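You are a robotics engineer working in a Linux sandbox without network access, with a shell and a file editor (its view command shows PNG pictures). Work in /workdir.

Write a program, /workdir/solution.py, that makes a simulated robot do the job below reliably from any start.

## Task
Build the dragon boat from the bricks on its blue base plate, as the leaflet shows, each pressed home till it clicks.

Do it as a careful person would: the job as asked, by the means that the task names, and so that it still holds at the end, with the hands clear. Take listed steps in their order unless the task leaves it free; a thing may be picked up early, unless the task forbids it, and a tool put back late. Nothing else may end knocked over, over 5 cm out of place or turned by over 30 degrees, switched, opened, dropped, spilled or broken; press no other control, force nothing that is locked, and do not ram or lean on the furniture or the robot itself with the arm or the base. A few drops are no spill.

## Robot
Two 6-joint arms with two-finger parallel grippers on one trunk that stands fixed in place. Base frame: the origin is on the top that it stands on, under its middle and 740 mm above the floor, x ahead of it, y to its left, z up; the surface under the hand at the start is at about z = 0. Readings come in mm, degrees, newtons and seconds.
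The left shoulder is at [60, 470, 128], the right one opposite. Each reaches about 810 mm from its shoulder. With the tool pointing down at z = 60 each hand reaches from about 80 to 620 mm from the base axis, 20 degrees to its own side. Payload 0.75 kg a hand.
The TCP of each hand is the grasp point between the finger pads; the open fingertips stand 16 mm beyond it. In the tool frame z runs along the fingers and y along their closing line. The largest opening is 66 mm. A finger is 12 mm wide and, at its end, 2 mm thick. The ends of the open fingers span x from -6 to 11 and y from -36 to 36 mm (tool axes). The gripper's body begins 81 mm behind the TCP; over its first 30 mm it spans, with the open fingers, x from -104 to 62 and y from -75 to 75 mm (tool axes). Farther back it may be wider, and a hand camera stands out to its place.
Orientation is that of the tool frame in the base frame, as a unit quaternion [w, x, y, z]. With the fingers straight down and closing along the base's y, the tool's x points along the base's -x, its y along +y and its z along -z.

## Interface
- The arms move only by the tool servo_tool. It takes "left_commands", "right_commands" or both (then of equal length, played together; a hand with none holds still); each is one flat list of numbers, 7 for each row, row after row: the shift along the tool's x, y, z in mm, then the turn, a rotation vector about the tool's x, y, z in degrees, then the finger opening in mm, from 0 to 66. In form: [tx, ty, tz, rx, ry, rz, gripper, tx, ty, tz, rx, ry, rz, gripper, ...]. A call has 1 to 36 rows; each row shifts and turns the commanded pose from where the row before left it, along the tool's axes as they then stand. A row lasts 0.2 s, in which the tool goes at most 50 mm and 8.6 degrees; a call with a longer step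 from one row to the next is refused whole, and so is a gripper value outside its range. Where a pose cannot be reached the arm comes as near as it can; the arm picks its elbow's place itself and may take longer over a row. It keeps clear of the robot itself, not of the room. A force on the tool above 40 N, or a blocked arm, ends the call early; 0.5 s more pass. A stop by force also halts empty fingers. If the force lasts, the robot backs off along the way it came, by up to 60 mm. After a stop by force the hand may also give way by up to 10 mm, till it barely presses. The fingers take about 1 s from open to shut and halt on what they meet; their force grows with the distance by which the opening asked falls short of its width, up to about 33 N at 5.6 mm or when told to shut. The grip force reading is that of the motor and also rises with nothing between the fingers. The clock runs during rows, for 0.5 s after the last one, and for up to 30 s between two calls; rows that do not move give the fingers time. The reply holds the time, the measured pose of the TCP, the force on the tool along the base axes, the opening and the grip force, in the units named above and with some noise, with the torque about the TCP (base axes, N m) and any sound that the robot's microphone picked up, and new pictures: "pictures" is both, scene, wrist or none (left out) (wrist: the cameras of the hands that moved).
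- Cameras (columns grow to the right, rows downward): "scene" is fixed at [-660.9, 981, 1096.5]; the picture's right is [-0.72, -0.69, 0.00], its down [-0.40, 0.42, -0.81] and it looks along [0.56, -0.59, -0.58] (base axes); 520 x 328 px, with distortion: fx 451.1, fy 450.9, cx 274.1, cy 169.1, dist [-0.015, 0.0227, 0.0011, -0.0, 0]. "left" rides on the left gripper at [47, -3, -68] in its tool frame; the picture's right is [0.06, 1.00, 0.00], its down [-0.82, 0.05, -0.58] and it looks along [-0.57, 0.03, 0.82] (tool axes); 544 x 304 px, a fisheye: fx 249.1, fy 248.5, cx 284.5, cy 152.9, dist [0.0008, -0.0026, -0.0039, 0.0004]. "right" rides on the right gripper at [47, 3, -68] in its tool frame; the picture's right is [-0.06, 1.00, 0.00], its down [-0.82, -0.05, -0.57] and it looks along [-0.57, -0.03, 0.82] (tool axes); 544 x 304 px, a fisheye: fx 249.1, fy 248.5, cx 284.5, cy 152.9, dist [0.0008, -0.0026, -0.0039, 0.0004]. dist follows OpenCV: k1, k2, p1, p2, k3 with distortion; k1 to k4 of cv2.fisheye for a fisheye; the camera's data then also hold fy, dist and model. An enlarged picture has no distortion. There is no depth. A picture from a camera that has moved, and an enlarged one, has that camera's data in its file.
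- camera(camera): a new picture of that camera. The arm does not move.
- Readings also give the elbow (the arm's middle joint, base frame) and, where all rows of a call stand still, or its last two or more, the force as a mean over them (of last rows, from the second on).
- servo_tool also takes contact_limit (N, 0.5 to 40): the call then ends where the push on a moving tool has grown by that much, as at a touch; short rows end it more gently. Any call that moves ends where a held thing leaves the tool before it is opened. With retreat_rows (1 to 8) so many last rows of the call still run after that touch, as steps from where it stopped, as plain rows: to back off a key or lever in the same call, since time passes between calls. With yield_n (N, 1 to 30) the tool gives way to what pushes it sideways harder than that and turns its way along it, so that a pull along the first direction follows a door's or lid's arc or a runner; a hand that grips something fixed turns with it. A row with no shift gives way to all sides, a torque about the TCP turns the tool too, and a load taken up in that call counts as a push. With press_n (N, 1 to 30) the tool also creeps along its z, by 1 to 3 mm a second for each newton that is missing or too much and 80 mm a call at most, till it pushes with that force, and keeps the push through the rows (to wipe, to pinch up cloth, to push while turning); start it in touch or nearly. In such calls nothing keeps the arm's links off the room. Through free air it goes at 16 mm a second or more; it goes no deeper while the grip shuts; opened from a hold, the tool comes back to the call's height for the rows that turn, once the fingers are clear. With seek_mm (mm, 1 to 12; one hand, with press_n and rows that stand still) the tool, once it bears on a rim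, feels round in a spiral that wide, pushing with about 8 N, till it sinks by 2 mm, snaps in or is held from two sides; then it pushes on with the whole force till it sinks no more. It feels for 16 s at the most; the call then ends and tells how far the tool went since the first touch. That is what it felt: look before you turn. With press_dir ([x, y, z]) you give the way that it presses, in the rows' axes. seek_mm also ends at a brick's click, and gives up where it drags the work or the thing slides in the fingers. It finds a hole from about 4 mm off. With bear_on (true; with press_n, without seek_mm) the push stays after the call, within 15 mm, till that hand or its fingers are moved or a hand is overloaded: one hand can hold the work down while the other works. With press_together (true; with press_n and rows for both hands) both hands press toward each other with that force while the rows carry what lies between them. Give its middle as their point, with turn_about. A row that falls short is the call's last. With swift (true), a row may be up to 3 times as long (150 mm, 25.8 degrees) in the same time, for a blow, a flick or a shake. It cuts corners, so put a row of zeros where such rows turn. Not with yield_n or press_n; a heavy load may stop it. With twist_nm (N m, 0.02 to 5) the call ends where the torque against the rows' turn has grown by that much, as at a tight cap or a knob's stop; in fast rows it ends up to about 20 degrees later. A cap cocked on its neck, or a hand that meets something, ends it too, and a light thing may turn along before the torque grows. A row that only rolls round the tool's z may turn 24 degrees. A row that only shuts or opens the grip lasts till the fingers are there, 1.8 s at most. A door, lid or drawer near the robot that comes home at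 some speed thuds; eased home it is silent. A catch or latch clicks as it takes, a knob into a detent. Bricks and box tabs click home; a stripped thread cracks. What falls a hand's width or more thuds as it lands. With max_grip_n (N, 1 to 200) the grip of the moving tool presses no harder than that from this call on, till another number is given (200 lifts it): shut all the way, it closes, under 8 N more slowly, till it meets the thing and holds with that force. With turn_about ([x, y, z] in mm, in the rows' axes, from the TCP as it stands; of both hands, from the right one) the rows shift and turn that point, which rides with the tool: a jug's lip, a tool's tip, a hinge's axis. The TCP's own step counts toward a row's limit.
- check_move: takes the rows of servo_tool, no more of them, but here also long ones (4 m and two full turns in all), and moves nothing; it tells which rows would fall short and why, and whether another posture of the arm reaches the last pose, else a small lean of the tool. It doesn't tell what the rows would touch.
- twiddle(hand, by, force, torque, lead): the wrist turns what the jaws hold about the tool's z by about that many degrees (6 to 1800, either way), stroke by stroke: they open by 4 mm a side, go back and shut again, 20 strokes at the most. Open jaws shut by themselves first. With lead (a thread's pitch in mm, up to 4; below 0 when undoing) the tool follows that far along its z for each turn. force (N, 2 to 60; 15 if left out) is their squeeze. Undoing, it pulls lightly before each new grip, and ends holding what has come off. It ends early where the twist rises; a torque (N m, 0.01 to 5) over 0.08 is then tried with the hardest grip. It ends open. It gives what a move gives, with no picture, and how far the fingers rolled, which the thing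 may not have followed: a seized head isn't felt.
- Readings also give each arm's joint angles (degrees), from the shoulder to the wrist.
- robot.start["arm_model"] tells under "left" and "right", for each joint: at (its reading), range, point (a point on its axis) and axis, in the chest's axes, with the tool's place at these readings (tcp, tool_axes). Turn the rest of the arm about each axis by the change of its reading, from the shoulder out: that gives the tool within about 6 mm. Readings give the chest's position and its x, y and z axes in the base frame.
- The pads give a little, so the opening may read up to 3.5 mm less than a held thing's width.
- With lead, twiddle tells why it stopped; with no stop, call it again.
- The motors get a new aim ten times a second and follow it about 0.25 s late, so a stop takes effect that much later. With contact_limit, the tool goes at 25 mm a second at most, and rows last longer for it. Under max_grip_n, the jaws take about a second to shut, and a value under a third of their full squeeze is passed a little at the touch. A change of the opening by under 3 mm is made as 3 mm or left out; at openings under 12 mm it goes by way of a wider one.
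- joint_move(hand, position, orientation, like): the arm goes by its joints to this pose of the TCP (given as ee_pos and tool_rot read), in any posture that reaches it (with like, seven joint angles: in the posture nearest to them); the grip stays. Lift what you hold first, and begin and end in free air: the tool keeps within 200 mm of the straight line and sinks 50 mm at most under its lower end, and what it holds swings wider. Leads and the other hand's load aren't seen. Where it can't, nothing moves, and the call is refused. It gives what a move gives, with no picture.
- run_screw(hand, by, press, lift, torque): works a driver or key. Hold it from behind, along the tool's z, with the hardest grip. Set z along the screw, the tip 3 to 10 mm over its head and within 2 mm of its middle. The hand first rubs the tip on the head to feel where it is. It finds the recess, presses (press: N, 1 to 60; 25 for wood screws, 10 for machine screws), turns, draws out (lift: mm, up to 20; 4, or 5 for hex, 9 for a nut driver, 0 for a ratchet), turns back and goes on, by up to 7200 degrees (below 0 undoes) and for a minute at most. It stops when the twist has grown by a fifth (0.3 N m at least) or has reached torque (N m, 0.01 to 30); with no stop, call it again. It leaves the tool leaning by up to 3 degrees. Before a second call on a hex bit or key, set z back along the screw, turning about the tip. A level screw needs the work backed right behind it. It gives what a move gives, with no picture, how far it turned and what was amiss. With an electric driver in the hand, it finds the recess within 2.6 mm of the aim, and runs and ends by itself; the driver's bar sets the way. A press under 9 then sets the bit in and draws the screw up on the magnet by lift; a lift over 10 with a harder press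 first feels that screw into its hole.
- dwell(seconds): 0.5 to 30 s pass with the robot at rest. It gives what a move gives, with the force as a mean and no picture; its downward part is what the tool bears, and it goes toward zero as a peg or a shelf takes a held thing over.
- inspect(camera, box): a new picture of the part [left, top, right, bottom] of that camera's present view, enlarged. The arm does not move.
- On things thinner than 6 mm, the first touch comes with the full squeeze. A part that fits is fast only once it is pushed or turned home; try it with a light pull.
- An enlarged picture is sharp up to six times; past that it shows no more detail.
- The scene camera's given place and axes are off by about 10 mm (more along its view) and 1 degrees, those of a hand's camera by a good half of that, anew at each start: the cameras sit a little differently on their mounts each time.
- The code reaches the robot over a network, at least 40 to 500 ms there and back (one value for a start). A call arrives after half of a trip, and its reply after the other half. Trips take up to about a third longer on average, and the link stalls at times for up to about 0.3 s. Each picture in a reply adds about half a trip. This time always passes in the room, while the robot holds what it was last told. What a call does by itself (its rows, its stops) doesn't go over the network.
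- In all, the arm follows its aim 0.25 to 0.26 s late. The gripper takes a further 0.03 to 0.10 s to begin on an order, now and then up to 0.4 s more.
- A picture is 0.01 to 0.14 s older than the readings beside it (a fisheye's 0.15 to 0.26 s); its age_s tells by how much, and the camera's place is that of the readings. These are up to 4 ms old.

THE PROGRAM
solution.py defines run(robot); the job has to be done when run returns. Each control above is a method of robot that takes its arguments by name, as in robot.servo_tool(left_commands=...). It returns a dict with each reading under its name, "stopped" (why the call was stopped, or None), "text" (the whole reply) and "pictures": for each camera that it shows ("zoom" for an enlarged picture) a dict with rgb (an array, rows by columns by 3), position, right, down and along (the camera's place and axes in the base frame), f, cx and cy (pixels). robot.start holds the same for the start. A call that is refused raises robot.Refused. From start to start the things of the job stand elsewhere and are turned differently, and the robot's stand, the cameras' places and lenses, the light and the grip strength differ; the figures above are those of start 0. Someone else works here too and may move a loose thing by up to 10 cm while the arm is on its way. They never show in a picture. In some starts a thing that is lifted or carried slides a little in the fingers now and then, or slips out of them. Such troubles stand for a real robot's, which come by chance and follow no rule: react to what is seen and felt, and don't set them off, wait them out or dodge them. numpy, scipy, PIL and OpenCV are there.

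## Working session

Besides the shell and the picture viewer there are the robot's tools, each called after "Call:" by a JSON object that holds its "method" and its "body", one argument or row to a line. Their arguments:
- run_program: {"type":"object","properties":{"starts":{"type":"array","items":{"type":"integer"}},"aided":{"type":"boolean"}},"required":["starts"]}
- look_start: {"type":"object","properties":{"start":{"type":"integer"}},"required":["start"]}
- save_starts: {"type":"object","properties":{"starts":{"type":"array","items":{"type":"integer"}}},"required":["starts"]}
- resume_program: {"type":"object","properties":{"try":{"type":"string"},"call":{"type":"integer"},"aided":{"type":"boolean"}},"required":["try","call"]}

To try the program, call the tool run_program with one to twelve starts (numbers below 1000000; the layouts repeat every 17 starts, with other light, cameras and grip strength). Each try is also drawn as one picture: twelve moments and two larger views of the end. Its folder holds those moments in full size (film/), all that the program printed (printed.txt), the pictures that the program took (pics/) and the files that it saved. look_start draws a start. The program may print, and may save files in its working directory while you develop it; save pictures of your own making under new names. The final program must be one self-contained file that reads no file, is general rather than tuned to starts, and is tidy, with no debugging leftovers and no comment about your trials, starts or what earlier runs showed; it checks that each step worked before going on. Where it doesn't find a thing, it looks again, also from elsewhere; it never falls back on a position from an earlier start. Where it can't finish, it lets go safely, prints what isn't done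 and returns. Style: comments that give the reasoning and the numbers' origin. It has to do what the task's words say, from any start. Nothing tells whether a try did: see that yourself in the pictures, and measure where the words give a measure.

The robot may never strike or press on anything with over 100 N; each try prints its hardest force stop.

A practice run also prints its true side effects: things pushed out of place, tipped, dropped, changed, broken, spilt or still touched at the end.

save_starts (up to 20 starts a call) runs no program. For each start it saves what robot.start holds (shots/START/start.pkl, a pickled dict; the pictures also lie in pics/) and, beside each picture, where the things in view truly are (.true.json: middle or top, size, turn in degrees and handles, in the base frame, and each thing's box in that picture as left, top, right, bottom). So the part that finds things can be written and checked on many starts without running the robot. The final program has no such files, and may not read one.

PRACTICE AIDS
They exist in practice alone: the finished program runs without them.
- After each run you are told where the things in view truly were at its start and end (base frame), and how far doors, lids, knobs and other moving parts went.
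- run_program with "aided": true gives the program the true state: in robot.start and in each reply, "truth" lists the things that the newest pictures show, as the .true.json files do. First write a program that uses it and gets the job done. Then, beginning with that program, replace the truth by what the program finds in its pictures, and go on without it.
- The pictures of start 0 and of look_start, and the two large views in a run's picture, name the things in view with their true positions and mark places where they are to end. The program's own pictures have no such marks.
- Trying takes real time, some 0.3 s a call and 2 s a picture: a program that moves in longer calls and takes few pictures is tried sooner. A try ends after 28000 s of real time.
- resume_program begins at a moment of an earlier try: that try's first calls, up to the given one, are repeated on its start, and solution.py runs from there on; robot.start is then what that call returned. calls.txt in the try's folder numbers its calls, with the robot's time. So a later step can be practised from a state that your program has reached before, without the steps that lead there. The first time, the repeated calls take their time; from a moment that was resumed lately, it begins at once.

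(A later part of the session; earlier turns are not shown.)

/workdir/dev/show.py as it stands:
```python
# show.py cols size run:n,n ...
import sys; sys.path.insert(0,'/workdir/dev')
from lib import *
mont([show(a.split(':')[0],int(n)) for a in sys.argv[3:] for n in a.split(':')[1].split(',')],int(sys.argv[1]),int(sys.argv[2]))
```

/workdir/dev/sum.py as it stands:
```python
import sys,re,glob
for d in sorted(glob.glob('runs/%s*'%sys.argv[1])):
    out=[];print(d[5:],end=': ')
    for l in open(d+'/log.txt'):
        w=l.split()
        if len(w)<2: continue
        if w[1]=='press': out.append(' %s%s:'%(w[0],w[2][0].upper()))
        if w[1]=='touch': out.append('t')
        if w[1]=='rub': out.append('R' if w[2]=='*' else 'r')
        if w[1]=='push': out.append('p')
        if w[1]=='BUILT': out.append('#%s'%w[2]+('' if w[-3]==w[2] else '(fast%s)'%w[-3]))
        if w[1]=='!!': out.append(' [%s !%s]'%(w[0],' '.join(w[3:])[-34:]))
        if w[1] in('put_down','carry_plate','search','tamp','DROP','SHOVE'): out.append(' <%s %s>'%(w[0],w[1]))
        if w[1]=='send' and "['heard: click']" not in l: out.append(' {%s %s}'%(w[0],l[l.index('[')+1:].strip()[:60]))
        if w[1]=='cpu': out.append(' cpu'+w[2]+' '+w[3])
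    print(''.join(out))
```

Call:
{"method": "run_program", "body": {
  "starts": [51,57,61,66,60,62,64,55,92,50,54,52]
}}

```text
start 51: the program ran to its end; ended at 2441 s after 1047 calls; force stops 0; side effects: none; picture: runs/029_start51/film.png
truly, at the start (base frame, mm): blue base plate middle [221.0, -2.0, 14.0], turned 90.0 degrees; red two-by-four brick middle [314.0, 196.0, 21.0], turned 88.0 degrees; red two-by-two brick middle [409.0, -178.0, 21.0], turned 28.0 degrees; red two-by-four brick middle [229.0, 164.0, 21.0], turned 67.0 degrees; yellow two-by-four brick middle [315.0, -221.0, 21.0], turned 87.0 degrees; yellow two-by-four brick middle [379.0, 150.0, 21.0], turned -154.0 degrees; yellow two-by-four brick middle [398.0, -239.0, 21.0], turned 162.0 degrees; brown two-by-six building plate middle [298.0, -334.0, 14.0], turned 147.0 degrees; brown two-by-six building plate middle [374.0, -89.0, 14.0], turned 90.0 degrees; white two-by-two brick middle [270.0, 267.0, 21.0], turned -86.0 degrees; white two-by-two brick middle [403.0, 212.0, 21.0], turned 68.0 degrees; green two-by-two brick middle [354.0, 48.0, 21.0], turned 168.0 degrees; green two-by-two brick middle [427.0, 264.0, 21.0], turned 2.0 degrees; beige round brick middle [425.0, -13.0, 21.0], turned -70.0 degrees; beige round brick middle [449.0, -91.0, 21.0], turned 129.0 degrees; green two-by-two sloped brick middle [297.0, 360.0, 21.0], turned 138.0 degrees
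truly, at the end (base frame, mm): blue base plate middle [222.0, -5.0, 14.0], turned 90.0 degrees; red two-by-four brick middle [222.0, -53.0, 27.0], turned -90.0 degrees; red two-by-two brick middle [222.0, -5.0, 27.0], turned -90.0 degrees; red two-by-four brick middle [222.0, 43.0, 27.0], turned 90.0 degrees; yellow two-by-four brick middle [222.0, -5.0, 46.0], turned -89.0 degrees; yellow two-by-four brick middle [221.0, 59.0, 46.0], turned -89.0 degrees; yellow two-by-four brick middle [223.0, -69.0, 46.0], turned -90.0 degrees; brown two-by-six building plate middle [222.0, 27.0, 59.0], turned 1.0 degrees; brown two-by-six building plate middle [222.0, -21.0, 59.0], turned 1.0 degrees; white two-by-two brick middle [222.0, 27.0, 72.0], turned 91.0 degrees; white two-by-two brick middle [222.0, -21.0, 72.0], turned -179.0 degrees; green two-by-two brick middle [223.0, -85.0, 85.0], turned 91.0 degrees; green two-by-two brick middle [221.0, 75.0, 66.0], turned -89.0 degrees; beige round brick middle [222.0, -21.0, 91.0], turned 91.0 degrees; beige round brick middle [222.0, 27.0, 91.0], turned -89.0 degrees; green two-by-two sloped brick middle [221.0, 75.0, 85.0], turned -89.0 degrees
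Trying again: the red 2x2 brick has slid in the fingers.
Trying again: the yellow 2x4 brick is not where it was seen.
Trying again: stopped in row 23 (right hand): the held thing left the tool; the commanded pose is now the measured one.
Trying again: stopped in row 15 (right hand): the held thing left the tool; the commanded pose is now the measured one.
Trying again: the brown 2x6 plate cannot be reached where it was seen.
The dragon boat is built.

start 57: the program ran to its end; ended at 1661 s after 810 calls; force stops 0; side effects: none; picture: runs/029_start57/film.png
truly, at the start (base frame, mm): blue base plate middle [194.0, 34.0, 14.0], turned 87.0 degrees; red two-by-four brick middle [314.0, 196.0, 21.0], turned 88.0 degrees; red two-by-two brick middle [311.0, -151.0, 21.0], turned 92.0 degrees; red two-by-four brick middle [257.0, 195.0, 21.0], turned -88.0 degrees; yellow two-by-four brick middle [423.0, -194.0, 21.0], turned 148.0 degrees; yellow two-by-four brick middle [436.0, -18.0, 21.0], turned -61.0 degrees; yellow two-by-four brick middle [295.0, -288.0, 21.0], turned -80.0 degrees; brown two-by-six building plate middle [170.0, -153.0, 14.0], turned 51.0 degrees; brown two-by-six building plate middle [374.0, -89.0, 14.0], turned 90.0 degrees; white two-by-two brick middle [327.0, 367.0, 21.0], turned -16.0 degrees; white two-by-two brick middle [374.0, 212.0, 21.0], turned 89.0 degrees; green two-by-two brick middle [426.0, 62.0, 21.0], turned 138.0 degrees; green two-by-two brick middle [214.0, 324.0, 21.0], turned -137.0 degrees; beige round brick middle [371.0, 151.0, 21.0], turned 91.0 degrees; beige round brick middle [450.0, 171.0, 21.0], turned 92.0 degrees; green two-by-two sloped brick middle [431.0, 226.0, 21.0],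 turned -163.0 degrees
truly, at the end (base frame, mm): blue base plate middle [206.0, 7.0, 14.0], turned 85.0 degrees; red two-by-four brick middle [202.0, -41.0, 27.0], turned -95.0 degrees; red two-by-two brick middle [206.0, 7.0, 27.0], turned 85.0 degrees; red two-by-four brick middle [210.0, 55.0, 27.0], turned 85.0 degrees; yellow two-by-four brick middle [206.0, 7.0, 46.0], turned -95.0 degrees; yellow two-by-four brick middle [201.0, -57.0, 46.0], turned 85.0 degrees; yellow two-by-four brick middle [212.0, 71.0, 46.0], turned 85.0 degrees; brown two-by-six building plate middle [209.0, 39.0, 59.0], turned 175.0 degrees; brown two-by-six building plate middle [205.0, -9.0, 59.0], turned -5.0 degrees; white two-by-two brick middle [209.0, 39.0, 72.0], turned 85.0 degrees; white two-by-two brick middle [205.0, -9.0, 72.0], turned -5.0 degrees; green two-by-two brick middle [199.0, -72.0, 85.0], turned 85.0 degrees; green two-by-two brick middle [213.0, 87.0, 65.0], turned -5.0 degrees; beige round brick middle [209.0, 39.0, 91.0], turned -95.0 degrees; beige round brick middle [205.0, -9.0, 91.0], turned -95.0 degrees; green two-by-two sloped brick middle [213.0, 87.0, 85.0], turned -95.0 degrees
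The dragon boat is built.

start 61: the program ran to its end; ended at 2307 s after 945 calls; force stops 3, the hardest at 45 N; side effects: none; picture: runs/029_start61/film.png
truly, at the start (base frame, mm): blue base plate middle [221.0, -2.0, 14.0], turned 90.0 degrees; red two-by-four brick middle [314.0, 196.0, 21.0], turned 88.0 degrees; red two-by-two brick middle [326.0, -202.0, 21.0], turned 88.0 degrees; red two-by-four brick middle [213.0, 271.0, 21.0], turned -75.0 degrees; yellow two-by-four brick middle [411.0, -204.0, 21.0], turned -127.0 degrees; yellow two-by-four brick middle [431.0, -1.0, 21.0], turned -99.0 degrees; yellow two-by-four brick middle [226.0, -336.0, 21.0], turned -40.0 degrees; brown two-by-six building plate middle [153.0, -241.0, 13.0], turned 136.0 degrees; brown two-by-six building plate middle [374.0, -89.0, 14.0], turned 90.0 degrees; white two-by-two brick middle [189.0, 153.0, 21.0], turned -180.0 degrees; white two-by-two brick middle [374.0, 212.0, 21.0], turned 89.0 degrees; green two-by-two brick middle [446.0, 217.0, 21.0], turned 5.0 degrees; green two-by-two brick middle [188.0, 360.0, 21.0], turned 141.0 degrees; beige round brick middle [444.0, -97.0, 21.0], turned 74.0 degrees; beige round brick middle [367.0, 153.0, 21.0], turned -101.0 degrees; green two-by-two sloped brick middle [309.0, 313.0, 21.0], turned -64.0 degrees
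truly, at the end (base frame, mm): blue base plate middle [223.0, -3.0, 14.0], turned 90.0 degrees; red two-by-four brick middle [223.0, -51.0, 27.0], turned 90.0 degrees; red two-by-two brick middle [223.0, -3.0, 27.0], turned 90.0 degrees; red two-by-four brick middle [223.0, 45.0, 27.0], turned 90.0 degrees; yellow two-by-four brick middle [223.0, -3.0, 46.0], turned -90.0 degrees; yellow two-by-four brick middle [223.0, -67.0, 46.0], turned 90.0 degrees; yellow two-by-four brick middle [223.0, 61.0, 46.0], turned 90.0 degrees; brown two-by-six building plate middle [223.0, -19.0, 59.0], turned 180.0 degrees; brown two-by-six building plate middle [223.0, 29.0, 59.0], turned 0.0 degrees; white two-by-two brick middle [223.0, 29.0, 72.0], turned 0.0 degrees; white two-by-two brick middle [223.0, -19.0, 72.0], turned 180.0 degrees; green two-by-two brick middle [223.0, 77.0, 66.0], turned 180.0 degrees; green two-by-two brick middle [223.0, -83.0, 85.0], turned -90.0 degrees; beige round brick middle [223.0, -19.0, 91.0], turned 90.0 degrees; beige round brick middle [223.0, 29.0, 91.0], turned 0.0 degrees; green two-by-two sloped brick middle [223.0, 77.0, 85.0], turned -90.0 degrees
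Trying again: stopped in row 19 (right hand): the held thing left the tool; the commanded pose is now the measured one.
Trying again: stopped in row 3 (right hand): the force on the tool passed its limit at 45 N (the readings are from after the stop); the commanded pose is now the measured one.
Trying again: stopped in row 3 (right hand): the force on the tool passed its limit at 43 N (the readings are from after the stop); the commanded pose is now the measured one.
Trying again: stopped in row 2 (right hand): the force on the tool passed its limit at 43 N (the readings are from after the stop); the commanded pose is now the measured one.
The dragon boat is built.

start 66: the program ran to its end; ended at 1697 s after 806 calls; force stops 0; side effects: none; picture: runs/029_start66/film.png
truly, at the start (base frame, mm): blue base plate middle [214.0, 2.0, 14.0], turned 89.0 degrees; red two-by-four brick middle [337.0, 202.0, 21.0], turned 99.0 degrees; red two-by-two brick middle [304.0, -66.0, 21.0], turned -46.0 degrees; red two-by-four brick middle [168.0, 346.0, 21.0], turned -7.0 degrees; yellow two-by-four brick middle [315.0, -204.0, 21.0], turned 78.0 degrees; yellow two-by-four brick middle [371.0, 23.0, 21.0], turned 55.0 degrees; yellow two-by-four brick middle [209.0, -300.0, 21.0], turned -68.0 degrees; brown two-by-six building plate middle [152.0, -189.0, 14.0], turned 39.0 degrees; brown two-by-six building plate middle [400.0, -216.0, 14.0], turned 4.0 degrees; white two-by-two brick middle [429.0, 239.0, 21.0], turned 174.0 degrees; white two-by-two brick middle [421.0, 106.0, 21.0], turned -119.0 degrees; green two-by-two brick middle [439.0, -8.0, 21.0], turned 74.0 degrees; green two-by-two brick middle [239.0, 329.0, 21.0], turned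 106.0 degrees; beige round brick middle [395.0, 185.0, 21.0], turned 152.0 degrees; beige round brick middle [375.0, -89.0, 21.0], turned 140.0 degrees; green two-by-two sloped brick middle [339.0, 349.0, 21.0], turned 127.0 degrees
truly, at the end (base frame, mm): blue base plate middle [215.0, -1.0, 14.0], turned 89.0 degrees; red two-by-four brick middle [215.0, 47.0, 27.0], turned -91.0 degrees; red two-by-two brick middle [215.0, -1.0, 27.0], turned -1.0 degrees; red two-by-four brick middle [214.0, -49.0, 27.0], turned -91.0 degrees; yellow two-by-four brick middle [214.0, -65.0, 46.0], turned -91.0 degrees; yellow two-by-four brick middle [215.0, 63.0, 46.0], turned 90.0 degrees; yellow two-by-four brick middle [215.0, -1.0, 46.0], turned 90.0 degrees; brown two-by-six building plate middle [215.0, 31.0, 59.0], turned 0.0 degrees; brown two-by-six building plate middle [215.0, -17.0, 59.0], turned 179.0 degrees; white two-by-two brick middle [215.0, 31.0, 72.0], turned -90.0 degrees; white two-by-two brick middle [215.0, -17.0, 72.0], turned -1.0 degrees; green two-by-two brick middle [214.0, -81.0, 85.0], turned -90.0 degrees; green two-by-two brick middle [215.0, 79.0, 66.0], turned -90.0 degrees; beige round brick middle [215.0, 31.0, 91.0], turned -90.0 degrees; beige round brick middle [215.0, -17.0, 91.0], turned 179.0 degrees; green two-by-two sloped brick middle [215.0, 79.0, 85.0], turned -90.0 degrees
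The dragon boat is built.

start 60: the program ran to its end; ended at 1619 s after 797 calls; force stops 0; side effects: none; picture: runs/029_start60/film.png
truly, at the start (base frame, mm): blue base plate middle [161.0, -12.0, 14.0], turned -66.0 degrees; red two-by-four brick middle [314.0, 196.0, 21.0], turned 88.0 degrees; red two-by-two brick middle [298.0, -9.0, 21.0], turned 120.0 degrees; red two-by-four brick middle [298.0, 282.0, 21.0], turned -51.0 degrees; yellow two-by-four brick middle [377.0, -220.0, 21.0], turned -87.0 degrees; yellow two-by-four brick middle [371.0, 76.0, 21.0], turned -91.0 degrees; yellow two-by-four brick middle [274.0, -242.0, 21.0], turned 177.0 degrees; brown two-by-six building plate middle [149.0, -208.0, 13.0], turned 173.0 degrees; brown two-by-six building plate middle [374.0, -89.0, 14.0], turned 90.0 degrees; white two-by-two brick middle [347.0, 369.0, 21.0], turned -162.0 degrees; white two-by-two brick middle [364.0, 167.0, 21.0], turned 107.0 degrees; green two-by-two brick middle [445.0, -84.0, 21.0], turned -143.0 degrees; green two-by-two brick middle [149.0, 240.0, 17.0], turned 132.0 degrees; beige round brick middle [442.0, 40.0, 21.0], turned -98.0 degrees; beige round brick middle [287.0, 46.0, 21.0], turned -165.0 degrees; green two-by-two sloped brick middle [170.0, 299.0, 21.0], turned -11.0 degrees
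truly, at the end (base frame, mm): blue base plate middle [197.0, -4.0, 14.0], turned -89.0 degrees; red two-by-four brick middle [197.0, -52.0, 27.0], turned -89.0 degrees; red two-by-two brick middle [197.0, -4.0, 27.0], turned -89.0 degrees; red two-by-four brick middle [196.0, 44.0, 27.0], turned 91.0 degrees; yellow two-by-four brick middle [197.0, -68.0, 46.0], turned 91.0 degrees; yellow two-by-four brick middle [196.0, 60.0, 46.0], turned 91.0 degrees; yellow two-by-four brick middle [197.0, -4.0, 46.0], turned -89.0 degrees; brown two-by-six building plate middle [197.0, -20.0, 59.0], turned 1.0 degrees; brown two-by-six building plate middle [196.0, 28.0, 59.0], turned 1.0 degrees; white two-by-two brick middle [196.0, 28.0, 72.0], turned 91.0 degrees; white two-by-two brick middle [197.0, -20.0, 72.0], turned -89.0 degrees; green two-by-two brick middle [198.0, -84.0, 66.0], turned -179.0 degrees; green two-by-two brick middle [198.0, -84.0, 85.0], turned 91.0 degrees; beige round brick middle [197.0, -20.0, 91.0], turned 91.0 degrees; beige round brick middle [196.0, 28.0, 91.0], turned -89.0 degrees; green two-by-two sloped brick middle [195.0, 76.0, 85.0], turned -89.0 degrees
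Trying again: the red 2x4 brick is not where it was seen.
The dragon boat is built.

start 62: the program ran to its end; ended at 2010 s after 955 calls; force stops 0; side effects: none; picture: runs/029_start62/film.png
truly, at the start (base frame, mm): blue base plate middle [159.0, 148.0, 14.0], turned 172.0 degrees; red two-by-four brick middle [314.0, 96.0, 21.0], turned 89.0 degrees; red two-by-two brick middle [455.0, -239.0, 21.0], turned 23.0 degrees; red two-by-four brick middle [316.0, 257.0, 21.0], turned 177.0 degrees; yellow two-by-four brick middle [365.0, -313.0, 21.0], turned -143.0 degrees; yellow two-by-four brick middle [385.0, -37.0, 21.0], turned -35.0 degrees; yellow two-by-four brick middle [328.0, -421.0, 21.0], turned 13.0 degrees; brown two-by-six building plate middle [200.0, -80.0, 14.0], turned -83.0 degrees; brown two-by-six building plate middle [426.0, -115.0, 14.0], turned 8.0 degrees; white two-by-two brick middle [393.0, 247.0, 21.0], turned -118.0 degrees; white two-by-two brick middle [363.0, 72.0, 21.0], turned 81.0 degrees; green two-by-two brick middle [312.0, -71.0, 21.0], turned 95.0 degrees; green two-by-two brick middle [207.0, 246.0, 21.0], turned -116.0 degrees; beige round brick middle [454.0, -35.0, 21.0], turned -11.0 degrees; beige round brick middle [440.0, 79.0, 21.0], turned 148.0 degrees; green two-by-two sloped brick middle [441.0, 147.0, 21.0], turned -169.0 degrees
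truly, at the end (base frame, mm): blue base plate middle [199.0, 1.0, 14.0], turned 90.0 degrees; red two-by-four brick middle [199.0, -47.0, 27.0], turned -90.0 degrees; red two-by-two brick middle [199.0, 1.0, 27.0], turned -180.0 degrees; red two-by-four brick middle [199.0, 49.0, 27.0], turned -90.0 degrees; yellow two-by-four brick middle [199.0, 65.0, 46.0], turned -90.0 degrees; yellow two-by-four brick middle [199.0, -63.0, 46.0], turned 90.0 degrees; yellow two-by-four brick middle [199.0, 1.0, 46.0], turned 90.0 degrees; brown two-by-six building plate middle [199.0, -15.0, 59.0], turned 0.0 degrees; brown two-by-six building plate middle [199.0, 33.0, 59.0], turned 0.0 degrees; white two-by-two brick middle [199.0, 33.0, 72.0], turned 0.0 degrees; white two-by-two brick middle [199.0, -15.0, 72.0], turned -180.0 degrees; green two-by-two brick middle [199.0, -79.0, 85.0], turned -90.0 degrees; green two-by-two brick middle [199.0, 81.0, 66.0], turned 0.0 degrees; beige round brick middle [199.0, -16.0, 91.0], turned -180.0 degrees; beige round brick middle [199.0, 33.0, 91.0], turned -90.0 degrees; green two-by-two sloped brick middle [199.0, 81.0, 85.0], turned -90.0 degrees
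The dragon boat is built.

start 64: the program ran to its end; ended at 1797 s after 816 calls; force stops 0; side effects: none; picture: runs/029_start64/film.png
truly, at the start (base frame, mm): blue base plate middle [221.0, -2.0, 14.0], turned 90.0 degrees; red two-by-four brick middle [437.0, 216.0, 21.0], turned -59.0 degrees; red two-by-two brick middle [426.0, -200.0, 21.0], turned 178.0 degrees; red two-by-four brick middle [149.0, 181.0, 18.0], turned 126.0 degrees; yellow two-by-four brick middle [303.0, -165.0, 21.0], turned -170.0 degrees; yellow two-by-four brick middle [442.0, 128.0, 21.0], turned -104.0 degrees; yellow two-by-four brick middle [245.0, -295.0, 21.0], turned 175.0 degrees; brown two-by-six building plate middle [351.0, -286.0, 14.0], turned -5.0 degrees; brown two-by-six building plate middle [374.0, -89.0, 14.0], turned 90.0 degrees; white two-by-two brick middle [426.0, 289.0, 21.0], turned -125.0 degrees; white two-by-two brick middle [382.0, 93.0, 21.0], turned 63.0 degrees; green two-by-two brick middle [309.0, -4.0, 21.0], turned -22.0 degrees; green two-by-two brick middle [260.0, 167.0, 21.0], turned -22.0 degrees; beige round brick middle [371.0, 151.0, 21.0], turned 91.0 degrees; beige round brick middle [460.0, -108.0, 21.0], turned -92.0 degrees; green two-by-two sloped brick middle [194.0, 267.0, 21.0], turned -79.0 degrees
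truly, at the end (base frame, mm): blue base plate middle [220.0, -12.0, 14.0], turned 90.0 degrees; red two-by-four brick middle [220.0, 36.0, 27.0], turned 90.0 degrees; red two-by-two brick middle [220.0, -12.0, 27.0], turned 90.0 degrees; red two-by-four brick middle [220.0, -60.0, 27.0], turned -90.0 degrees; yellow two-by-four brick middle [221.0, -76.0, 46.0], turned -90.0 degrees; yellow two-by-four brick middle [220.0, 52.0, 46.0], turned -90.0 degrees; yellow two-by-four brick middle [220.0, -12.0, 46.0], turned -90.0 degrees; brown two-by-six building plate middle [220.0, 20.0, 59.0], turned -179.0 degrees; brown two-by-six building plate middle [220.0, -28.0, 59.0], turned 0.0 degrees; white two-by-two brick middle [220.0, 21.0, 72.0], turned 0.0 degrees; white two-by-two brick middle [220.0, -27.0, 72.0], turned -180.0 degrees; green two-by-two brick middle [221.0, -92.0, 66.0], turned 90.0 degrees; green two-by-two brick middle [220.0, 68.0, 66.0], turned 90.0 degrees; beige round brick middle [220.0, 21.0, 91.0], turned -89.0 degrees; beige round brick middle [220.0, -27.0, 91.0], turned -90.0 degrees; green two-by-two sloped brick middle [220.0, 68.0, 85.0], turned -90.0 degrees
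Trying again: the yellow 2x4 brick is not where it was seen.
The dragon boat is built.

start 55: the program ran to its end; ended at 1918 s after 854 calls; force stops 0; side effects: none; picture: runs/029_start55/film.png
truly, at the start (base frame, mm): blue base plate middle [154.0, -22.0, 13.0], turned -101.0 degrees; red two-by-four brick middle [314.0, 146.0, 21.0], turned 89.0 degrees; red two-by-two brick middle [312.0, -89.0, 21.0], turned -134.0 degrees; red two-by-four brick middle [227.0, 141.0, 21.0], turned -12.0 degrees; yellow two-by-four brick middle [315.0, -271.0, 21.0], turned 87.0 degrees; yellow two-by-four brick middle [448.0, -193.0, 21.0], turned 104.0 degrees; yellow two-by-four brick middle [303.0, -350.0, 21.0], turned -149.0 degrees; brown two-by-six building plate middle [187.0, -349.0, 14.0], turned 11.0 degrees; brown two-by-six building plate middle [374.0, -139.0, 14.0], turned 90.0 degrees; white two-by-two brick middle [345.0, 303.0, 21.0], turned 155.0 degrees; white two-by-two brick middle [392.0, -58.0, 21.0], turned 95.0 degrees; green two-by-two brick middle [354.0, 51.0, 21.0], turned -88.0 degrees; green two-by-two brick middle [222.0, 237.0, 21.0], turned -51.0 degrees; beige round brick middle [305.0, -163.0, 21.0], turned 154.0 degrees; beige round brick middle [452.0, -122.0, 21.0], turned -87.0 degrees; green two-by-two sloped brick middle [430.0, 209.0, 21.0], turned 27.0 degrees
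truly, at the end (base frame, mm): blue base plate middle [200.0, 0.0, 14.0], turned -89.0 degrees; red two-by-four brick middle [199.0, 48.0, 27.0], turned -90.0 degrees; red two-by-two brick middle [200.0, 0.0, 27.0], turned -89.0 degrees; red two-by-four brick middle [200.0, -48.0, 27.0], turned 91.0 degrees; yellow two-by-four brick middle [200.0, 0.0, 46.0], turned -90.0 degrees; yellow two-by-four brick middle [200.0, -64.0, 46.0], turned -89.0 degrees; yellow two-by-four brick middle [199.0, 64.0, 46.0], turned 91.0 degrees; brown two-by-six building plate middle [200.0, -16.0, 59.0], turned -180.0 degrees; brown two-by-six building plate middle [200.0, 32.0, 59.0], turned 1.0 degrees; white two-by-two brick middle [200.0, 32.0, 72.0], turned -89.0 degrees; white two-by-two brick middle [200.0, -16.0, 72.0], turned -90.0 degrees; green two-by-two brick middle [201.0, -80.0, 85.0], turned 91.0 degrees; green two-by-two brick middle [199.0, 80.0, 66.0], turned 91.0 degrees; beige round brick middle [200.0, 32.0, 91.0], turned -179.0 degrees; beige round brick middle [200.0, -16.0, 91.0], turned -90.0 degrees; green two-by-two sloped brick middle [199.0, 80.0, 85.0], turned -89.0 degrees
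The dragon boat is built.

start 92: the program ran to its end; ended at 1991 s after 980 calls; force stops 0; side effects: none; picture: runs/029_start92/film.png
truly, at the start (base frame, mm): blue base plate middle [221.0, -2.0, 14.0], turned 90.0 degrees; red two-by-four brick middle [314.0, 196.0, 21.0], turned 88.0 degrees; red two-by-two brick middle [310.0, -222.0, 21.0], turned 41.0 degrees; red two-by-four brick middle [157.0, 183.0, 20.0], turned 174.0 degrees; yellow two-by-four brick middle [386.0, -182.0, 21.0], turned 35.0 degrees; yellow two-by-four brick middle [347.0, 47.0, 21.0], turned -13.0 degrees; yellow two-by-four brick middle [317.0, -303.0, 21.0], turned 129.0 degrees; brown two-by-six building plate middle [179.0, -205.0, 14.0], turned 126.0 degrees; brown two-by-six building plate middle [374.0, -89.0, 14.0], turned 90.0 degrees; white two-by-two brick middle [248.0, 206.0, 21.0], turned 30.0 degrees; white two-by-two brick middle [441.0, 185.0, 21.0], turned 72.0 degrees; green two-by-two brick middle [459.0, 132.0, 21.0], turned 78.0 degrees; green two-by-two brick middle [197.0, 240.0, 21.0], turned 2.0 degrees; beige round brick middle [371.0, 151.0, 21.0], turned 91.0 degrees; beige round brick middle [442.0, -9.0, 21.0], turned 92.0 degrees; green two-by-two sloped brick middle [374.0, 347.0, 21.0], turned -138.0 degrees
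truly, at the end (base frame, mm): blue base plate middle [219.0, -4.0, 14.0], turned 90.0 degrees; red two-by-four brick middle [219.0, 44.0, 27.0], turned 90.0 degrees; red two-by-two brick middle [219.0, -4.0, 27.0], turned -90.0 degrees; red two-by-four brick middle [220.0, -52.0, 27.0], turned 90.0 degrees; yellow two-by-four brick middle [219.0, -4.0, 46.0], turned -89.0 degrees; yellow two-by-four brick middle [219.0, 60.0, 46.0], turned 90.0 degrees; yellow two-by-four brick middle [220.0, -68.0, 46.0], turned -90.0 degrees; brown two-by-six building plate middle [219.0, 28.0, 59.0], turned 0.0 degrees; brown two-by-six building plate middle [219.0, -20.0, 59.0], turned 1.0 degrees; white two-by-two brick middle [219.0, 28.0, 72.0], turned -180.0 degrees; white two-by-two brick middle [219.0, -20.0, 72.0], turned 91.0 degrees; green two-by-two brick middle [220.0, -84.0, 85.0], turned 90.0 degrees; green two-by-two brick middle [219.0, 76.0, 66.0], turned -180.0 degrees; beige round brick middle [219.0, 28.0, 91.0], turned 90.0 degrees; beige round brick middle [219.0, -20.0, 91.0], turned 91.0 degrees; green two-by-two sloped brick middle [219.0, 76.0, 85.0], turned -89.0 degrees
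Trying again: the red 2x4 brick looks otherwise from close by.
The dragon boat is built.

start 50: the program ran to its end; ended at 1086 s after 480 calls; force stops 0; side effects: none; picture: runs/029_start50/film.png
truly, at the start (base frame, mm): blue base plate middle [159.0, -115.0, 14.0], turned -98.0 degrees; red two-by-four brick middle [340.0, 128.0, 21.0], turned -173.0 degrees; red two-by-two brick middle [422.0, -27.0, 21.0], turned -73.0 degrees; red two-by-four brick middle [222.0, 116.0, 21.0], turned 62.0 degrees; yellow two-by-four brick middle [438.0, -164.0, 21.0], turned 56.0 degrees; yellow two-by-four brick middle [371.0, 26.0, 21.0], turned -91.0 degrees; yellow two-by-four brick middle [378.0, -326.0, 21.0], turned -173.0 degrees; brown two-by-six building plate middle [172.0, -309.0, 14.0], turned 34.0 degrees; brown two-by-six building plate middle [374.0, -139.0, 14.0], turned 90.0 degrees; white two-by-two brick middle [223.0, 308.0, 21.0], turned -48.0 degrees; white two-by-two brick middle [410.0, 158.0, 21.0], turned 119.0 degrees; green two-by-two brick middle [316.0, -5.0, 21.0], turned 91.0 degrees; green two-by-two brick middle [151.0, 213.0, 18.0], turned 120.0 degrees; beige round brick middle [319.0, -70.0, 21.0], turned 38.0 degrees; beige round brick middle [427.0, 93.0, 21.0], turned 23.0 degrees; green two-by-two sloped brick middle [152.0, 136.0, 18.0], turned 118.0 degrees
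truly, at the end (base frame, mm): blue base plate middle [203.0, -38.0, 14.0], turned -90.0 degrees; red two-by-four brick middle [221.0, 99.0, 21.0], turned -180.0 degrees; red two-by-two brick middle [203.0, -38.0, 27.0], turned 180.0 degrees; red two-by-four brick middle [204.0, 10.0, 27.0], turned 90.0 degrees; yellow two-by-four brick middle [438.0, -164.0, 21.0], turned 56.0 degrees; yellow two-by-four brick middle [371.0, 26.0, 21.0], turned -91.0 degrees; yellow two-by-four brick middle [378.0, -326.0, 21.0], turned -173.0 degrees; brown two-by-six building plate middle [172.0, -309.0, 14.0], turned 34.0 degrees; brown two-by-six building plate middle [374.0, -139.0, 14.0], turned 90.0 degrees; white two-by-two brick middle [223.0, 308.0, 21.0], turned -48.0 degrees; white two-by-two brick middle [410.0, 158.0, 21.0], turned 119.0 degrees; green two-by-two brick middle [316.0, -5.0, 21.0], turned 91.0 degrees; green two-by-two brick middle [151.0, 213.0, 18.0], turned 120.0 degrees; beige round brick middle [319.0, -70.0, 21.0], turned 38.0 degrees; beige round brick middle [427.0, 93.0, 21.0], turned 23.0 degrees; green two-by-two sloped brick middle [152.0, 136.0, 18.0], turned 118.0 degrees
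Not finished: too many tries have come to nothing.
Still to be put on: red 2x4 brick, yellow 2x4 brick, yellow 2x4 brick, yellow 2x4 brick, brown 2x6 plate, brown 2x6 plate, green 2x2 brick, white 2x2 brick, white 2x2 brick, green 2x2 brick, green 2x2 slope, beige round brick, beige round brick, green 2x2 brick, orange 1x2 brick, red 2x3 brick, green 2x3 slope, orange 1x2 brick.

start 54: the program ran to its end; ended at 1999 s after 854 calls; force stops 0; side effects: none; picture: runs/029_start54/film.png
truly, at the start (base frame, mm): blue base plate middle [205.0, -5.0, 14.0], turned 91.0 degrees; red two-by-four brick middle [391.0, 193.0, 21.0], turned -4.0 degrees; red two-by-two brick middle [335.0, -214.0, 21.0], turned 170.0 degrees; red two-by-four brick middle [299.0, 362.0, 21.0], turned -35.0 degrees; yellow two-by-four brick middle [425.0, -146.0, 21.0], turned 33.0 degrees; yellow two-by-four brick middle [353.0, 76.0, 21.0], turned -90.0 degrees; yellow two-by-four brick middle [207.0, -174.0, 21.0], turned -78.0 degrees; brown two-by-six building plate middle [175.0, -300.0, 14.0], turned 109.0 degrees; brown two-by-six building plate middle [359.0, -90.0, 14.0], turned 91.0 degrees; white two-by-two brick middle [182.0, 156.0, 21.0], turned 39.0 degrees; white two-by-two brick middle [419.0, 78.0, 21.0], turned 91.0 degrees; green two-by-two brick middle [299.0, 43.0, 21.0], turned 92.0 degrees; green two-by-two brick middle [391.0, 262.0, 21.0], turned 105.0 degrees; beige round brick middle [346.0, -8.0, 21.0], turned 24.0 degrees; beige round brick middle [405.0, 131.0, 21.0], turned -73.0 degrees; green two-by-two sloped brick middle [238.0, 229.0, 21.0], turned 161.0 degrees
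truly, at the end (base frame, mm): blue base plate middle [207.0, -6.0, 14.0], turned 92.0 degrees; red two-by-four brick middle [209.0, -54.0, 27.0], turned -88.0 degrees; red two-by-two brick middle [207.0, -6.0, 27.0], turned 2.0 degrees; red two-by-four brick middle [206.0, 42.0, 27.0], turned 92.0 degrees; yellow two-by-four brick middle [209.0, -70.0, 46.0], turned 92.0 degrees; yellow two-by-four brick middle [206.0, 58.0, 46.0], turned 92.0 degrees; yellow two-by-four brick middle [207.0, -6.0, 46.0], turned 92.0 degrees; brown two-by-six building plate middle [208.0, -22.0, 59.0], turned 2.0 degrees; brown two-by-six building plate middle [207.0, 26.0, 59.0], turned 2.0 degrees; white two-by-two brick middle [207.0, 26.0, 72.0], turned -178.0 degrees; white two-by-two brick middle [208.0, -22.0, 72.0], turned -88.0 degrees; green two-by-two brick middle [210.0, -86.0, 85.0], turned 2.0 degrees; green two-by-two brick middle [205.0, 74.0, 66.0], turned -88.0 degrees; beige round brick middle [208.0, -22.0, 91.0], turned -88.0 degrees; beige round brick middle [207.0, 26.0, 91.0], turned 92.0 degrees; green two-by-two sloped brick middle [205.0, 74.0, 85.0], turned -88.0 degrees
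Trying again: stopped in row 11 (right hand): the held thing left the tool; the commanded pose is now the measured one.
The dragon boat is built.

start 52: the program ran to its end; ended at 1769 s after 850 calls; force stops 0; side effects: none; picture: runs/029_start52/film.png
truly, at the start (base frame, mm): blue base plate middle [157.0, 25.0, 14.0], turned 103.0 degrees; red two-by-four brick middle [288.0, 222.0, 21.0], turned 110.0 degrees; red two-by-two brick middle [394.0, -89.0, 21.0], turned -158.0 degrees; red two-by-four brick middle [190.0, 346.0, 21.0], turned -156.0 degrees; yellow two-by-four brick middle [317.0, -162.0, 21.0], turned -87.0 degrees; yellow two-by-four brick middle [371.0, 76.0, 21.0], turned -91.0 degrees; yellow two-by-four brick middle [209.0, -153.0, 21.0], turned -96.0 degrees; brown two-by-six building plate middle [150.0, -214.0, 11.0], turned -80.0 degrees; brown two-by-six building plate middle [451.0, -30.0, 14.0], turned 87.0 degrees; white two-by-two brick middle [147.0, 205.0, 17.0], turned -143.0 degrees; white two-by-two brick middle [348.0, 209.0, 21.0], turned -50.0 degrees; green two-by-two brick middle [434.0, 181.0, 21.0], turned 99.0 degrees; green two-by-two brick middle [307.0, 322.0, 21.0], turned 5.0 degrees; beige round brick middle [371.0, 151.0, 21.0], turned 91.0 degrees; beige round brick middle [442.0, 79.0, 21.0], turned -155.0 degrees; green two-by-two sloped brick middle [356.0, 320.0, 21.0], turned -83.0 degrees
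truly, at the end (base frame, mm): blue base plate middle [203.0, -2.0, 14.0], turned 90.0 degrees; red two-by-four brick middle [203.0, 45.0, 27.0], turned -90.0 degrees; red two-by-two brick middle [203.0, -3.0, 27.0], turned 90.0 degrees; red two-by-four brick middle [203.0, -50.0, 27.0], turned 90.0 degrees; yellow two-by-four brick middle [203.0, -67.0, 46.0], turned 90.0 degrees; yellow two-by-four brick middle [203.0, 61.0, 46.0], turned 90.0 degrees; yellow two-by-four brick middle [203.0, -3.0, 46.0], turned -90.0 degrees; brown two-by-six building plate middle [203.0, 30.0, 59.0], turned -180.0 degrees; brown two-by-six building plate middle [203.0, -18.0, 59.0], turned 0.0 degrees; white two-by-two brick middle [203.0, -18.0, 72.0], turned 0.0 degrees; white two-by-two brick middle [203.0, 29.0, 72.0], turned 90.0 degrees; green two-by-two brick middle [203.0, -83.0, 85.0], turned 90.0 degrees; green two-by-two brick middle [203.0, 78.0, 66.0], turned -90.0 degrees; beige round brick middle [203.0, 30.0, 91.0], turned -90.0 degrees; beige round brick middle [203.0, -18.0, 91.0], turned 0.0 degrees; green two-by-two sloped brick middle [203.0, 78.0, 85.0], turned -90.0 degrees
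The dragon boat is built.
```

```bash
cd /workdir; cp -r dev/src dev/src_029; python dev/sum.py 029; grep -v 'rub\|bear\|touch\|rel \[' runs/029_start50/log.txt | cut -c1-200 | sed -n 1,60p
```

```text
029_start50:  <79 carry_plate> 198L:tRrpp#1 236R:tRp#2 <271 put_down> <291 put_down> <309 put_down> <326 put_down> <348 put_down> <365 put_down> <380 put_down> <396 put_down> <416 put_down> <436 put_down> <452 put_down> <474 put_down> cpu141 t1086
029_start51:  102L:tRrpp#1 133R: [142 ! 2x2 brick has slid in the fingers] <147 put_down> 168R:tRp#2 201L:tRrrrrppp#3 243L:tRrrp#4 [263 !2x4 brick is not where it was seen] <267 search> 284R:tRrrpp#5 321R:tRrp#6 359R: {361 'stopped in row 23 (right hand): the held thing left the too} [361 !anded pose is now the measured one] <366 search> 379R:tp#7 413R: {415 'stopped in row 15 (right hand): the held thing left the too} [415 !anded pose is now the measured one] <420 search> <488 put_down> [496 !annot be reached where it was seen] <502 search> <521 put_down> 548R:tRrrp#8 582L:tRrrp#9 617L:tRrp#10 646L:tRrrp#11 695R:tRrp#12 723L:tp#13 751R:t {760 'heard: pop']}R {761 'heard: click, click']}p#14 <791 put_down> 814R:tRp#15 <851 put_down> 874R:tRrrrp#16 908L:tRrp#17 <942 put_down> 965R:tRrp#18 999R:tpp#19 1028R:tp#20 cpu122 t2441
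029_start52:  <105 put_down> <113 carry_plate> 153L:tRrrpp#1 188R:tRrp#2 <221 put_down> 240L:tRrRpp#3 275L:tRp#4 301R:tRrpp#5 334R:tRrrrp#6 367R:tRrp#7 <402 put_down> 420R:tRp#8 447L:tRp#9 474L:tRrp#10 503L:tRrp#11 <531 put_down> 549R:tRrp#12 576L:tRppp#13 604L:tRp#14 634L:tRrp#15 <671 put_down> 691R:tRp#16 719L:tRrp#17 <744 put_down> 766R:tRp#18 801R:tRp#19 827R:tRrp#20 cpu78 t1769
029_start54:  91L:tRrpp#1 122R:tRrp#2 <154 put_down> 175R:tRrrrppp#3 210L:tRp#4 238R:tRRpp#5 280R:tRrp#6 306R: {308 'stopped in row 11 (right hand): the held thing left the too} [308 !anded pose is now the measured one] <313 search> <328 put_down> 348R:tp#7 378R:tRp#8 411L:tRp#9 440L:tRp#10 475L:tRp#11 507R:tRrrp#12 539L:tRrp#13 570L:tRrrrp#14 605R:tp#15 633R:tRrp#16 <660 put_down> 679L:tRp#17 <715 put_down> 732R:tRp#18 <761 put_down> 777R:tRrp#19 <804 put_down> 832R:tRrp#20 cpu81 t1999
029_start55:  <95 carry_plate> 132L:tRrpp#1 161R:tRrp#2 197L:tRrrpp#3 242R:tRrp#4 275R:tRrrrpp#5 324R:tRrp#6 355R:tRrp#7 <383 put_down> 399R:tRrp#8 429L:tRp#9 453L:tRrp#10 488R:tRrpp#11 526R:tRrrRrrp#12 558L:tRrpp#13 586R:tRp#14 616R:tRp#15 <642 put_down> 661R:tRrp#16 705L:tRrp#17 <731 put_down> 756R:tRrp#18 <786 put_down> 812R:tp#19 836R:tRp#20 cpu65 t1918
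029_start57:  <77 carry_plate> 113L:tRrpp#1 140R:tRp#2 171L:tRpp#3 <209 put_down> <227 put_down> 250L:tRp#4 274R:tRrpp#5 <315 put_down> 337R:tRp#6 364R:tRrp#7 394R:tRp#8 421L:tRp#9 452L:tRp#10 480L:tRpp#11 510R:tRp#12 539L:tRrp#13 570L:tRrp#14 601L:tRp#15 <630 put_down> 653R:tRp#16 679L:tRp#17 <705 put_down> 725R:tRrp#18 761R:tRrrrRrp#19 791R:tRp#20 cpu76 t1660
029_start60:  <90 carry_plate> [122 !2x4 brick is not where it was seen] <126 search> 140L:tRrpp#1 172L:tRp#2 206L:tRrrrpp#3 249L:tRrrrrRp#4 283R:tRrppp#5 323R:tRp#6 357R:tRRp#7 387R:tRrp#8 423L:tRp#9 451L:tRrpp#10 480L:tRp#11 513R:tRp#12 537L:tRrp#13 561L:tp#14 585L:tRpp#15 <611 put_down> 640R:tRp#16 668L:tRrp#17 <695 put_down> 719R:tRp#18 745R:tRrrp#19 776R:tRp#20 cpu61 t1619
029_start61:  95L:tpp#1 124R:tRp#2 162L:tRrrrrppp#3 <204 put_down> 226L:tRrp#4 257R:tRrpp#5 <292 put_down> 310R:tRp#6 341R: {343 'stopped in row 19 (right hand): the held thing left the too} [343 !anded pose is now the measured one] <348 search> 373R:tp#7 {407 'stopped in row 3 (right hand): the force on the tool passed} [407 !anded pose is now the measured one] {431 'stopped in row 3 (right hand): the force on the tool passed} [431 !anded pose is now the measured one] {460 'stopped in row 2 (right hand): the force on the tool passed} [460 !anded pose is now the measured one] <483 put_down> 502R:tRp#8 534L:tRp#9 559L:tRrp#10 589L:tRrp#11 634R:tRp#12 664L:tpp#13 693L:tRp#14 723R:tRp#15 <750 put_down> 779R:tp#16 805L:tRrrp#17 <830 put_down> 852R:tRrp#18 <879 put_down> 899R:tp#19 926R:tp#20 cpu114 t2306
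029_start62:  <91 put_down> <112 put_down> <118 carry_plate> 234L:tRRrpp#1 272R:tRp#2 309L:tRpp#3 <353 put_down> <373 put_down> 391L:tRrp#4 419R:tRpp#5 454R:tRrp#6 486R:tRp#7 513R:tRrp#8 546L:tRp#9 574L:tRp#10 602L:tRrrrp#11 635R:tRp#12 667L:tRrrrp#13 697L:tRp#14 <725 put_down> 745R:tp#15 779R:tRp#16 <804 put_down> 824L:tRrrp#17 853R:tRrp#18 882R:tRp#19 <914 put_down> 935R:tRrrp#20 cpu107 t2010
029_start64:  97L:tpp#1 125R:tRp#2 160L:tRrpp#3 201L:tRpp#4 [219 !2x4 brick is not where it was seen] <223 search> 240R:tRrpp#5 277R:tRp#6 305R:tRp#7 334R:tRp#8 364L:tp#9 388L:tRp#10 416L:tRrrp#11 451R:tRp#12 481L:tRrpp#13 511L:tp#14 538R:tRp#15 <570 put_down> 591R:tRrp#16 <620 put_down> 646L:tRp#17 <674 put_down> 698R:tp#18 <725 put_down> 747R:tRrp#19 <772 put_down> 796R:tRp#20 cpu70 t1797
029_start66:  97L:tRRrrpp#1 132R:tRrp#2 <163 put_down> 184L:tRrrrrpp#3 225L:tRrrpp#4 261R:tRrppp#5 298R:tRrp#6 327R:tRrrp#7 364R:tRp#8 396L:tRp#9 422L:tRp#10 455L:tp#11 485R:tRp#12 520L:tRp#13 548L:tp#14 582R:tRp#15 <615 put_down> 634R:tRp#16 662L:tRrp#17 <687 put_down> 714R:tRrp#18 740R:tRrp#19 <769 put_down> 789R:tp#20 cpu63 t1696
029_start92:  103L:tRrpp#1 134R:tRp#2 [160 !rick looks otherwise from close by] <166 search> 209L:tRrrppptRpp#3 264L:tRrp#4 290R:tRrpp#5 324R:tRp#6 356R:tp#7 393R:tp#8 426L:tp#9 451L:tRrp#10 483L:tp#11 <516 put_down> 543R:tRrp#12 574L:tRrrrrp#13 612L:tp#14 <655 put_down> 675R:tRrp#15 <710 put_down> 732R:tRp#16 <758 put_down> 779L:tppptRr {802 'heard: click, pop']}ppp#17 828R:tpp#18 <857 put_down> 879R:tp#19 <908 put_down> <937 put_down> 958R:tRp#20 cpu102 t1991
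  19 find_boat [147.2 -92.    4.7   9.   -2.3 -98.2]
  52 calibrated [ 147.8 -116.     9.2    7.1   -6.   -97.5] [array([-1.3, -0.4,  0. ,  1.3,  1.1,  4.2]), array([ 0.9, -0.1,  0. , -1.8,  3.1,  0.1])]
  79 survey 20 missing []
  79 carry_plate [ 147.8 -116.     9.2    7.1   -6.   -97.5] [190. -40.   9.   0.   0. -90.]
 102 find_boat [190.1 -38.6   9.9   0.1   0.2 -89.8]
 102   plate [190.1 -38.6   9.9   0.1   0.2 -89.8]
 113 find_boat [190.5 -38.9   9.3   0.2   0.  -89.9]
 161 calibrated [192.3 -39.8   9.    0.1  -0.1 -90.5] [array([-1.2, -0.2, -0.3,  1.3,  1.4,  4.7]), array([ 0.6,  0.1, -0.1, -1.8,  3.2,  0.4])]
 188 survey 20 missing []
 188 take left red 2x4 brick [212.2 114.6   8.5] studs [ 0. -0.  1.] yaw -118 tilt -0 rel -0
 198     held [ 0.1 -0.2 -0.5 -0.1  0. ] q 0.90 g 30.5
 198 press left red 2x4 brick
 208    push 14 F [0.0, 2.4, 21.7] [-0.6 -0.3  2.8  0.2] fast 0 t527
 209    send servo_tool t530 ['heard: click']
 209    push 20 F [-0.5, 2.9, 24.8] [-0.6 -0.4  0.2  0. ] fast 1 t530
 213   BUILT 1 [-0.   0.1  0.2  0.1  0.3  0. ] fast 1 t535 0.92
 213 take right red 2x2 brick [413.7 -34.    8.2] studs [-0.  0.  1.] yaw 17 tilt -0 rel -0
 236     held [ 0.7 -0.1 -0.7 -0.1 -0. ] q 0.91 g 30.5
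 236 press right red 2x2 brick
 252    send servo_tool t611 ['heard: click']
 252    push 14 F [0.0, -4.1, 15.5] [ 0.3  0.2  0.1 -0. ] fast 2 t611
 256   BUILT 2 [-0.2  0.1  0.4  0.3  0.3  0.1] fast 2 t617 0.89
 256 take left red 2x4 brick [332.5 122.9   9.2] studs [-0.  0.  1.] yaw 7 tilt -0 rel -0
 271     held [ 0.6 -0.2 -0.5 -0.1  0. ] q 0.90 g 30.5
 271 put_down left red 2x4 brick
 271    spot [242.3 100.1   9. ] lean 0 -> 0
 277 take left red 2x4 brick [243.  100.6   9.7] studs [-0.  0.  1.] yaw -180 tilt -1 rel -0
 291     held [-0.1  0.2 -0.2  0.1  0. ] q 0.86 g 30.5
 291 put_down left red 2x4 brick
 291    spot [212.7 100.3   9. ] lean 0 -> 0
 297 take left red 2x4 brick [213.6  99.4   9.6] studs [-0. -0.  1.] yaw 0 tilt -0 rel -0
 309     held [ 0.1 -0.2  1.1 -0.1  0.1] q 0.88 g 30.5
 309 put_down left red 2x4 brick
 309    spot [202.8 100.4   9. ] lean 0 -> 0
 315 take left red 2x4 brick [202.6  98.5   9.4] studs [-0. -0.  1.] yaw 180 tilt -1 rel -0
 326     held [ 0.2  0.2 -0.1  0.3 -0.3] q 0.87 g 30.5
 326 put_down left red 2x4 brick
 326    spot [193.1 100.4   9.1] lean 0 -> 0
 332 take left red 2x4 brick [194.3 100.6   9.3] studs [-0. -0.  1.] yaw -0 tilt -0 rel -0
 348     held [-0.1 -0.2  1.2 -0.2 -0.1] q 0.88 g 30.5
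 348 put_down left red 2x4 brick
 348    spot [192.9 100.5   9. ] lean 0 -> 0
 353 take left red 2x4 brick [193.5  98.5   9.5] studs [-0. -0.  1.] yaw -0 tilt -0 rel -0
 365     held [ 0.3 -0.2  0.3 -0.2  0.2] q 0.90 g 30.5
 365 put_down left red 2x4 brick
 365    spot [192.6 100.5   9.1] lean 0 -> 0
 370 take left red 2x4 brick [190.7  98.4   9.4] studs [-0. -0.  1.] yaw 180 tilt -0 rel -0
 380     held [ 0.8  0.2  0.2  0.4 -0. ] q 0.87 g 30.5
 380 put_down left red 2x4 brick
 380    spot [193.7 100.5   9. ] lean 0 -> 0
 386 take left red 2x4 brick [194.2 100.6   9.5] studs [-0. -0.  1.] yaw 180 tilt -0 rel -0
 396     held [ 0.5  0.2 -1.4  0.4 -0.3] q 0.88 g 30.5
 396 put_down left red 2x4 brick
 396    spot [203.5 110.4   9.1] lean 0 -> 0
 403 take left red 2x4 brick [204.2 111.4   9.5] studs [-0. -0.  1.] yaw 180 tilt -1 rel -0
 416     held [-0.3  0.2 -0.8  0.2 -0.1] q 0.89 g 30.5
 416 put_down left red 2x4 brick
 416    spot [202.6 100.4   9. ] lean 0 -> 0
 422 take left red 2x4 brick [203.8  99.2   9.4] studs [-0. -0.  1.] yaw 0 tilt -1 rel -0
 436     held [ 0.  -0.2  0.5 -0.2  0. ] q 0.88 g 30.5
```

```bash
cd /workdir; awk '$1>=335 && $1<=505' runs/029_start61/log.txt | grep -v 'rub\|bear\|touch\|rel \[' | cut -c1-220; python dev/show.py 4 400 029_start61:392,395,398,401,403,406,428,478
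```

```text
 341     held [-0.1  0.1  0.1 -0.1  0.1] q 0.88 g 30.8
 341 press right brown 2x6 plate
 343    send servo_tool t838 ['stopped in row 19 (right hand): the held thing left the tool; the commanded pose is now the measured one']
 343   !! press_home stopped in row 19 (right hand): the held thing left the tool; the commanded pose is now the measured one
 348 find_boat [219.3  -4.2   8.2  -0.5   0.3 -90.3]
 348 search ['brown 2x6 plate'] [191.  -81.8 101.3]
 358   searched []
 358 take right brown 2x6 plate [372.6 -90.5   7.3] studs [-0.  0.  1.] yaw 90 tilt 0 rel -0
 373     held [ 0.8  0.1  0.3  0.1 -0.4] q 0.88 g 30.8
 373 press right brown 2x6 plate
 382    send servo_tool t931 ['heard: click']
 382    push 14 F [-0.9, -1.6, 17.4] [-0.1 -0.3 -0.3  0.1] fast 7 t931
 388   BUILT 7 [-0.1 -0.   0.1 -0.1 -0.   0.1] fast 7 t942 0.91
 388 take right brown 2x6 plate [156.5 -88.9   5.5] studs [-0.4  0.   0.9] yaw -91 tilt 30 rel 30
 407    send servo_tool t1000 ['stopped in row 3 (right hand): the force on the tool passed its limit at 45 N (the readings are from after the stop); the commanded pose is now the me']
 407   !! take stopped in row 3 (right hand): the force on the tool passed its limit at 45 N (the readings are from after the stop); the commanded pose is now the measured one
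 413 find_boat [222.   -2.9   8.6  -0.2   0.1 -90.1]
 413 take right brown 2x6 plate [157.5 -88.9   7. ] studs [-0.4  0.   0.9] yaw -91 tilt 20 rel 20
 418   again brown 2x6 plate [156.1 -88.9   9.9] [-0.4  0.   0.9] -> None
 431    send servo_tool t1071 ['stopped in row 3 (right hand): the force on the tool passed its limit at 43 N (the readings are from after the stop); the commanded pose is now the me']
 431   !! take stopped in row 3 (right hand): the force on the tool passed its limit at 43 N (the readings are from after the stop); the commanded pose is now the measured one
 437 find_boat [221.6  -2.7   8.4  -0.2   0.2 -90. ]
 437 take right brown 2x6 plate [157.2 -88.8   6.8] studs [-0.4  0.   0.9] yaw -91 tilt 20 rel 20
 442   again brown 2x6 plate [155.9 -88.8   9.8] [-0.4  0.   0.9] -> None
 460    send servo_tool t1153 ['stopped in row 2 (right hand): the force on the tool passed its limit at 43 N (the readings are from after the stop); the commanded pose is now the me']
 460   !! take stopped in row 2 (right hand): the force on the tool passed its limit at 43 N (the readings are from after the stop); the commanded pose is now the measured one
 466 find_boat [221.6  -2.7   8.2  -0.2   0.2 -90.2]
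 466 take right brown 2x6 plate [157.3 -89.    6.6] studs [-0.4  0.   0.9] yaw -91 tilt 0 rel -0
 473   again brown 2x6 plate [156.  -89.    9.5] [-0.4  0.   0.9] -> None
 483     held [31.4  0.1  0.4 -0.1  0.8] q 0.88 g 30.8
 483 put_down right brown 2x6 plate
 483    spot [ 198.6 -179.2    9.2] lean 1 -> 1
 492 take right brown 2x6 plate [ 198.6 -179.2    9.2] studs [-0. -0.  1.] yaw 89 tilt -0 rel -0
 502     held [ 0.6  0.2  0.6 -0.  -0.2] q 0.89 g 30.8
 502 press right brown 2x6 plate
```

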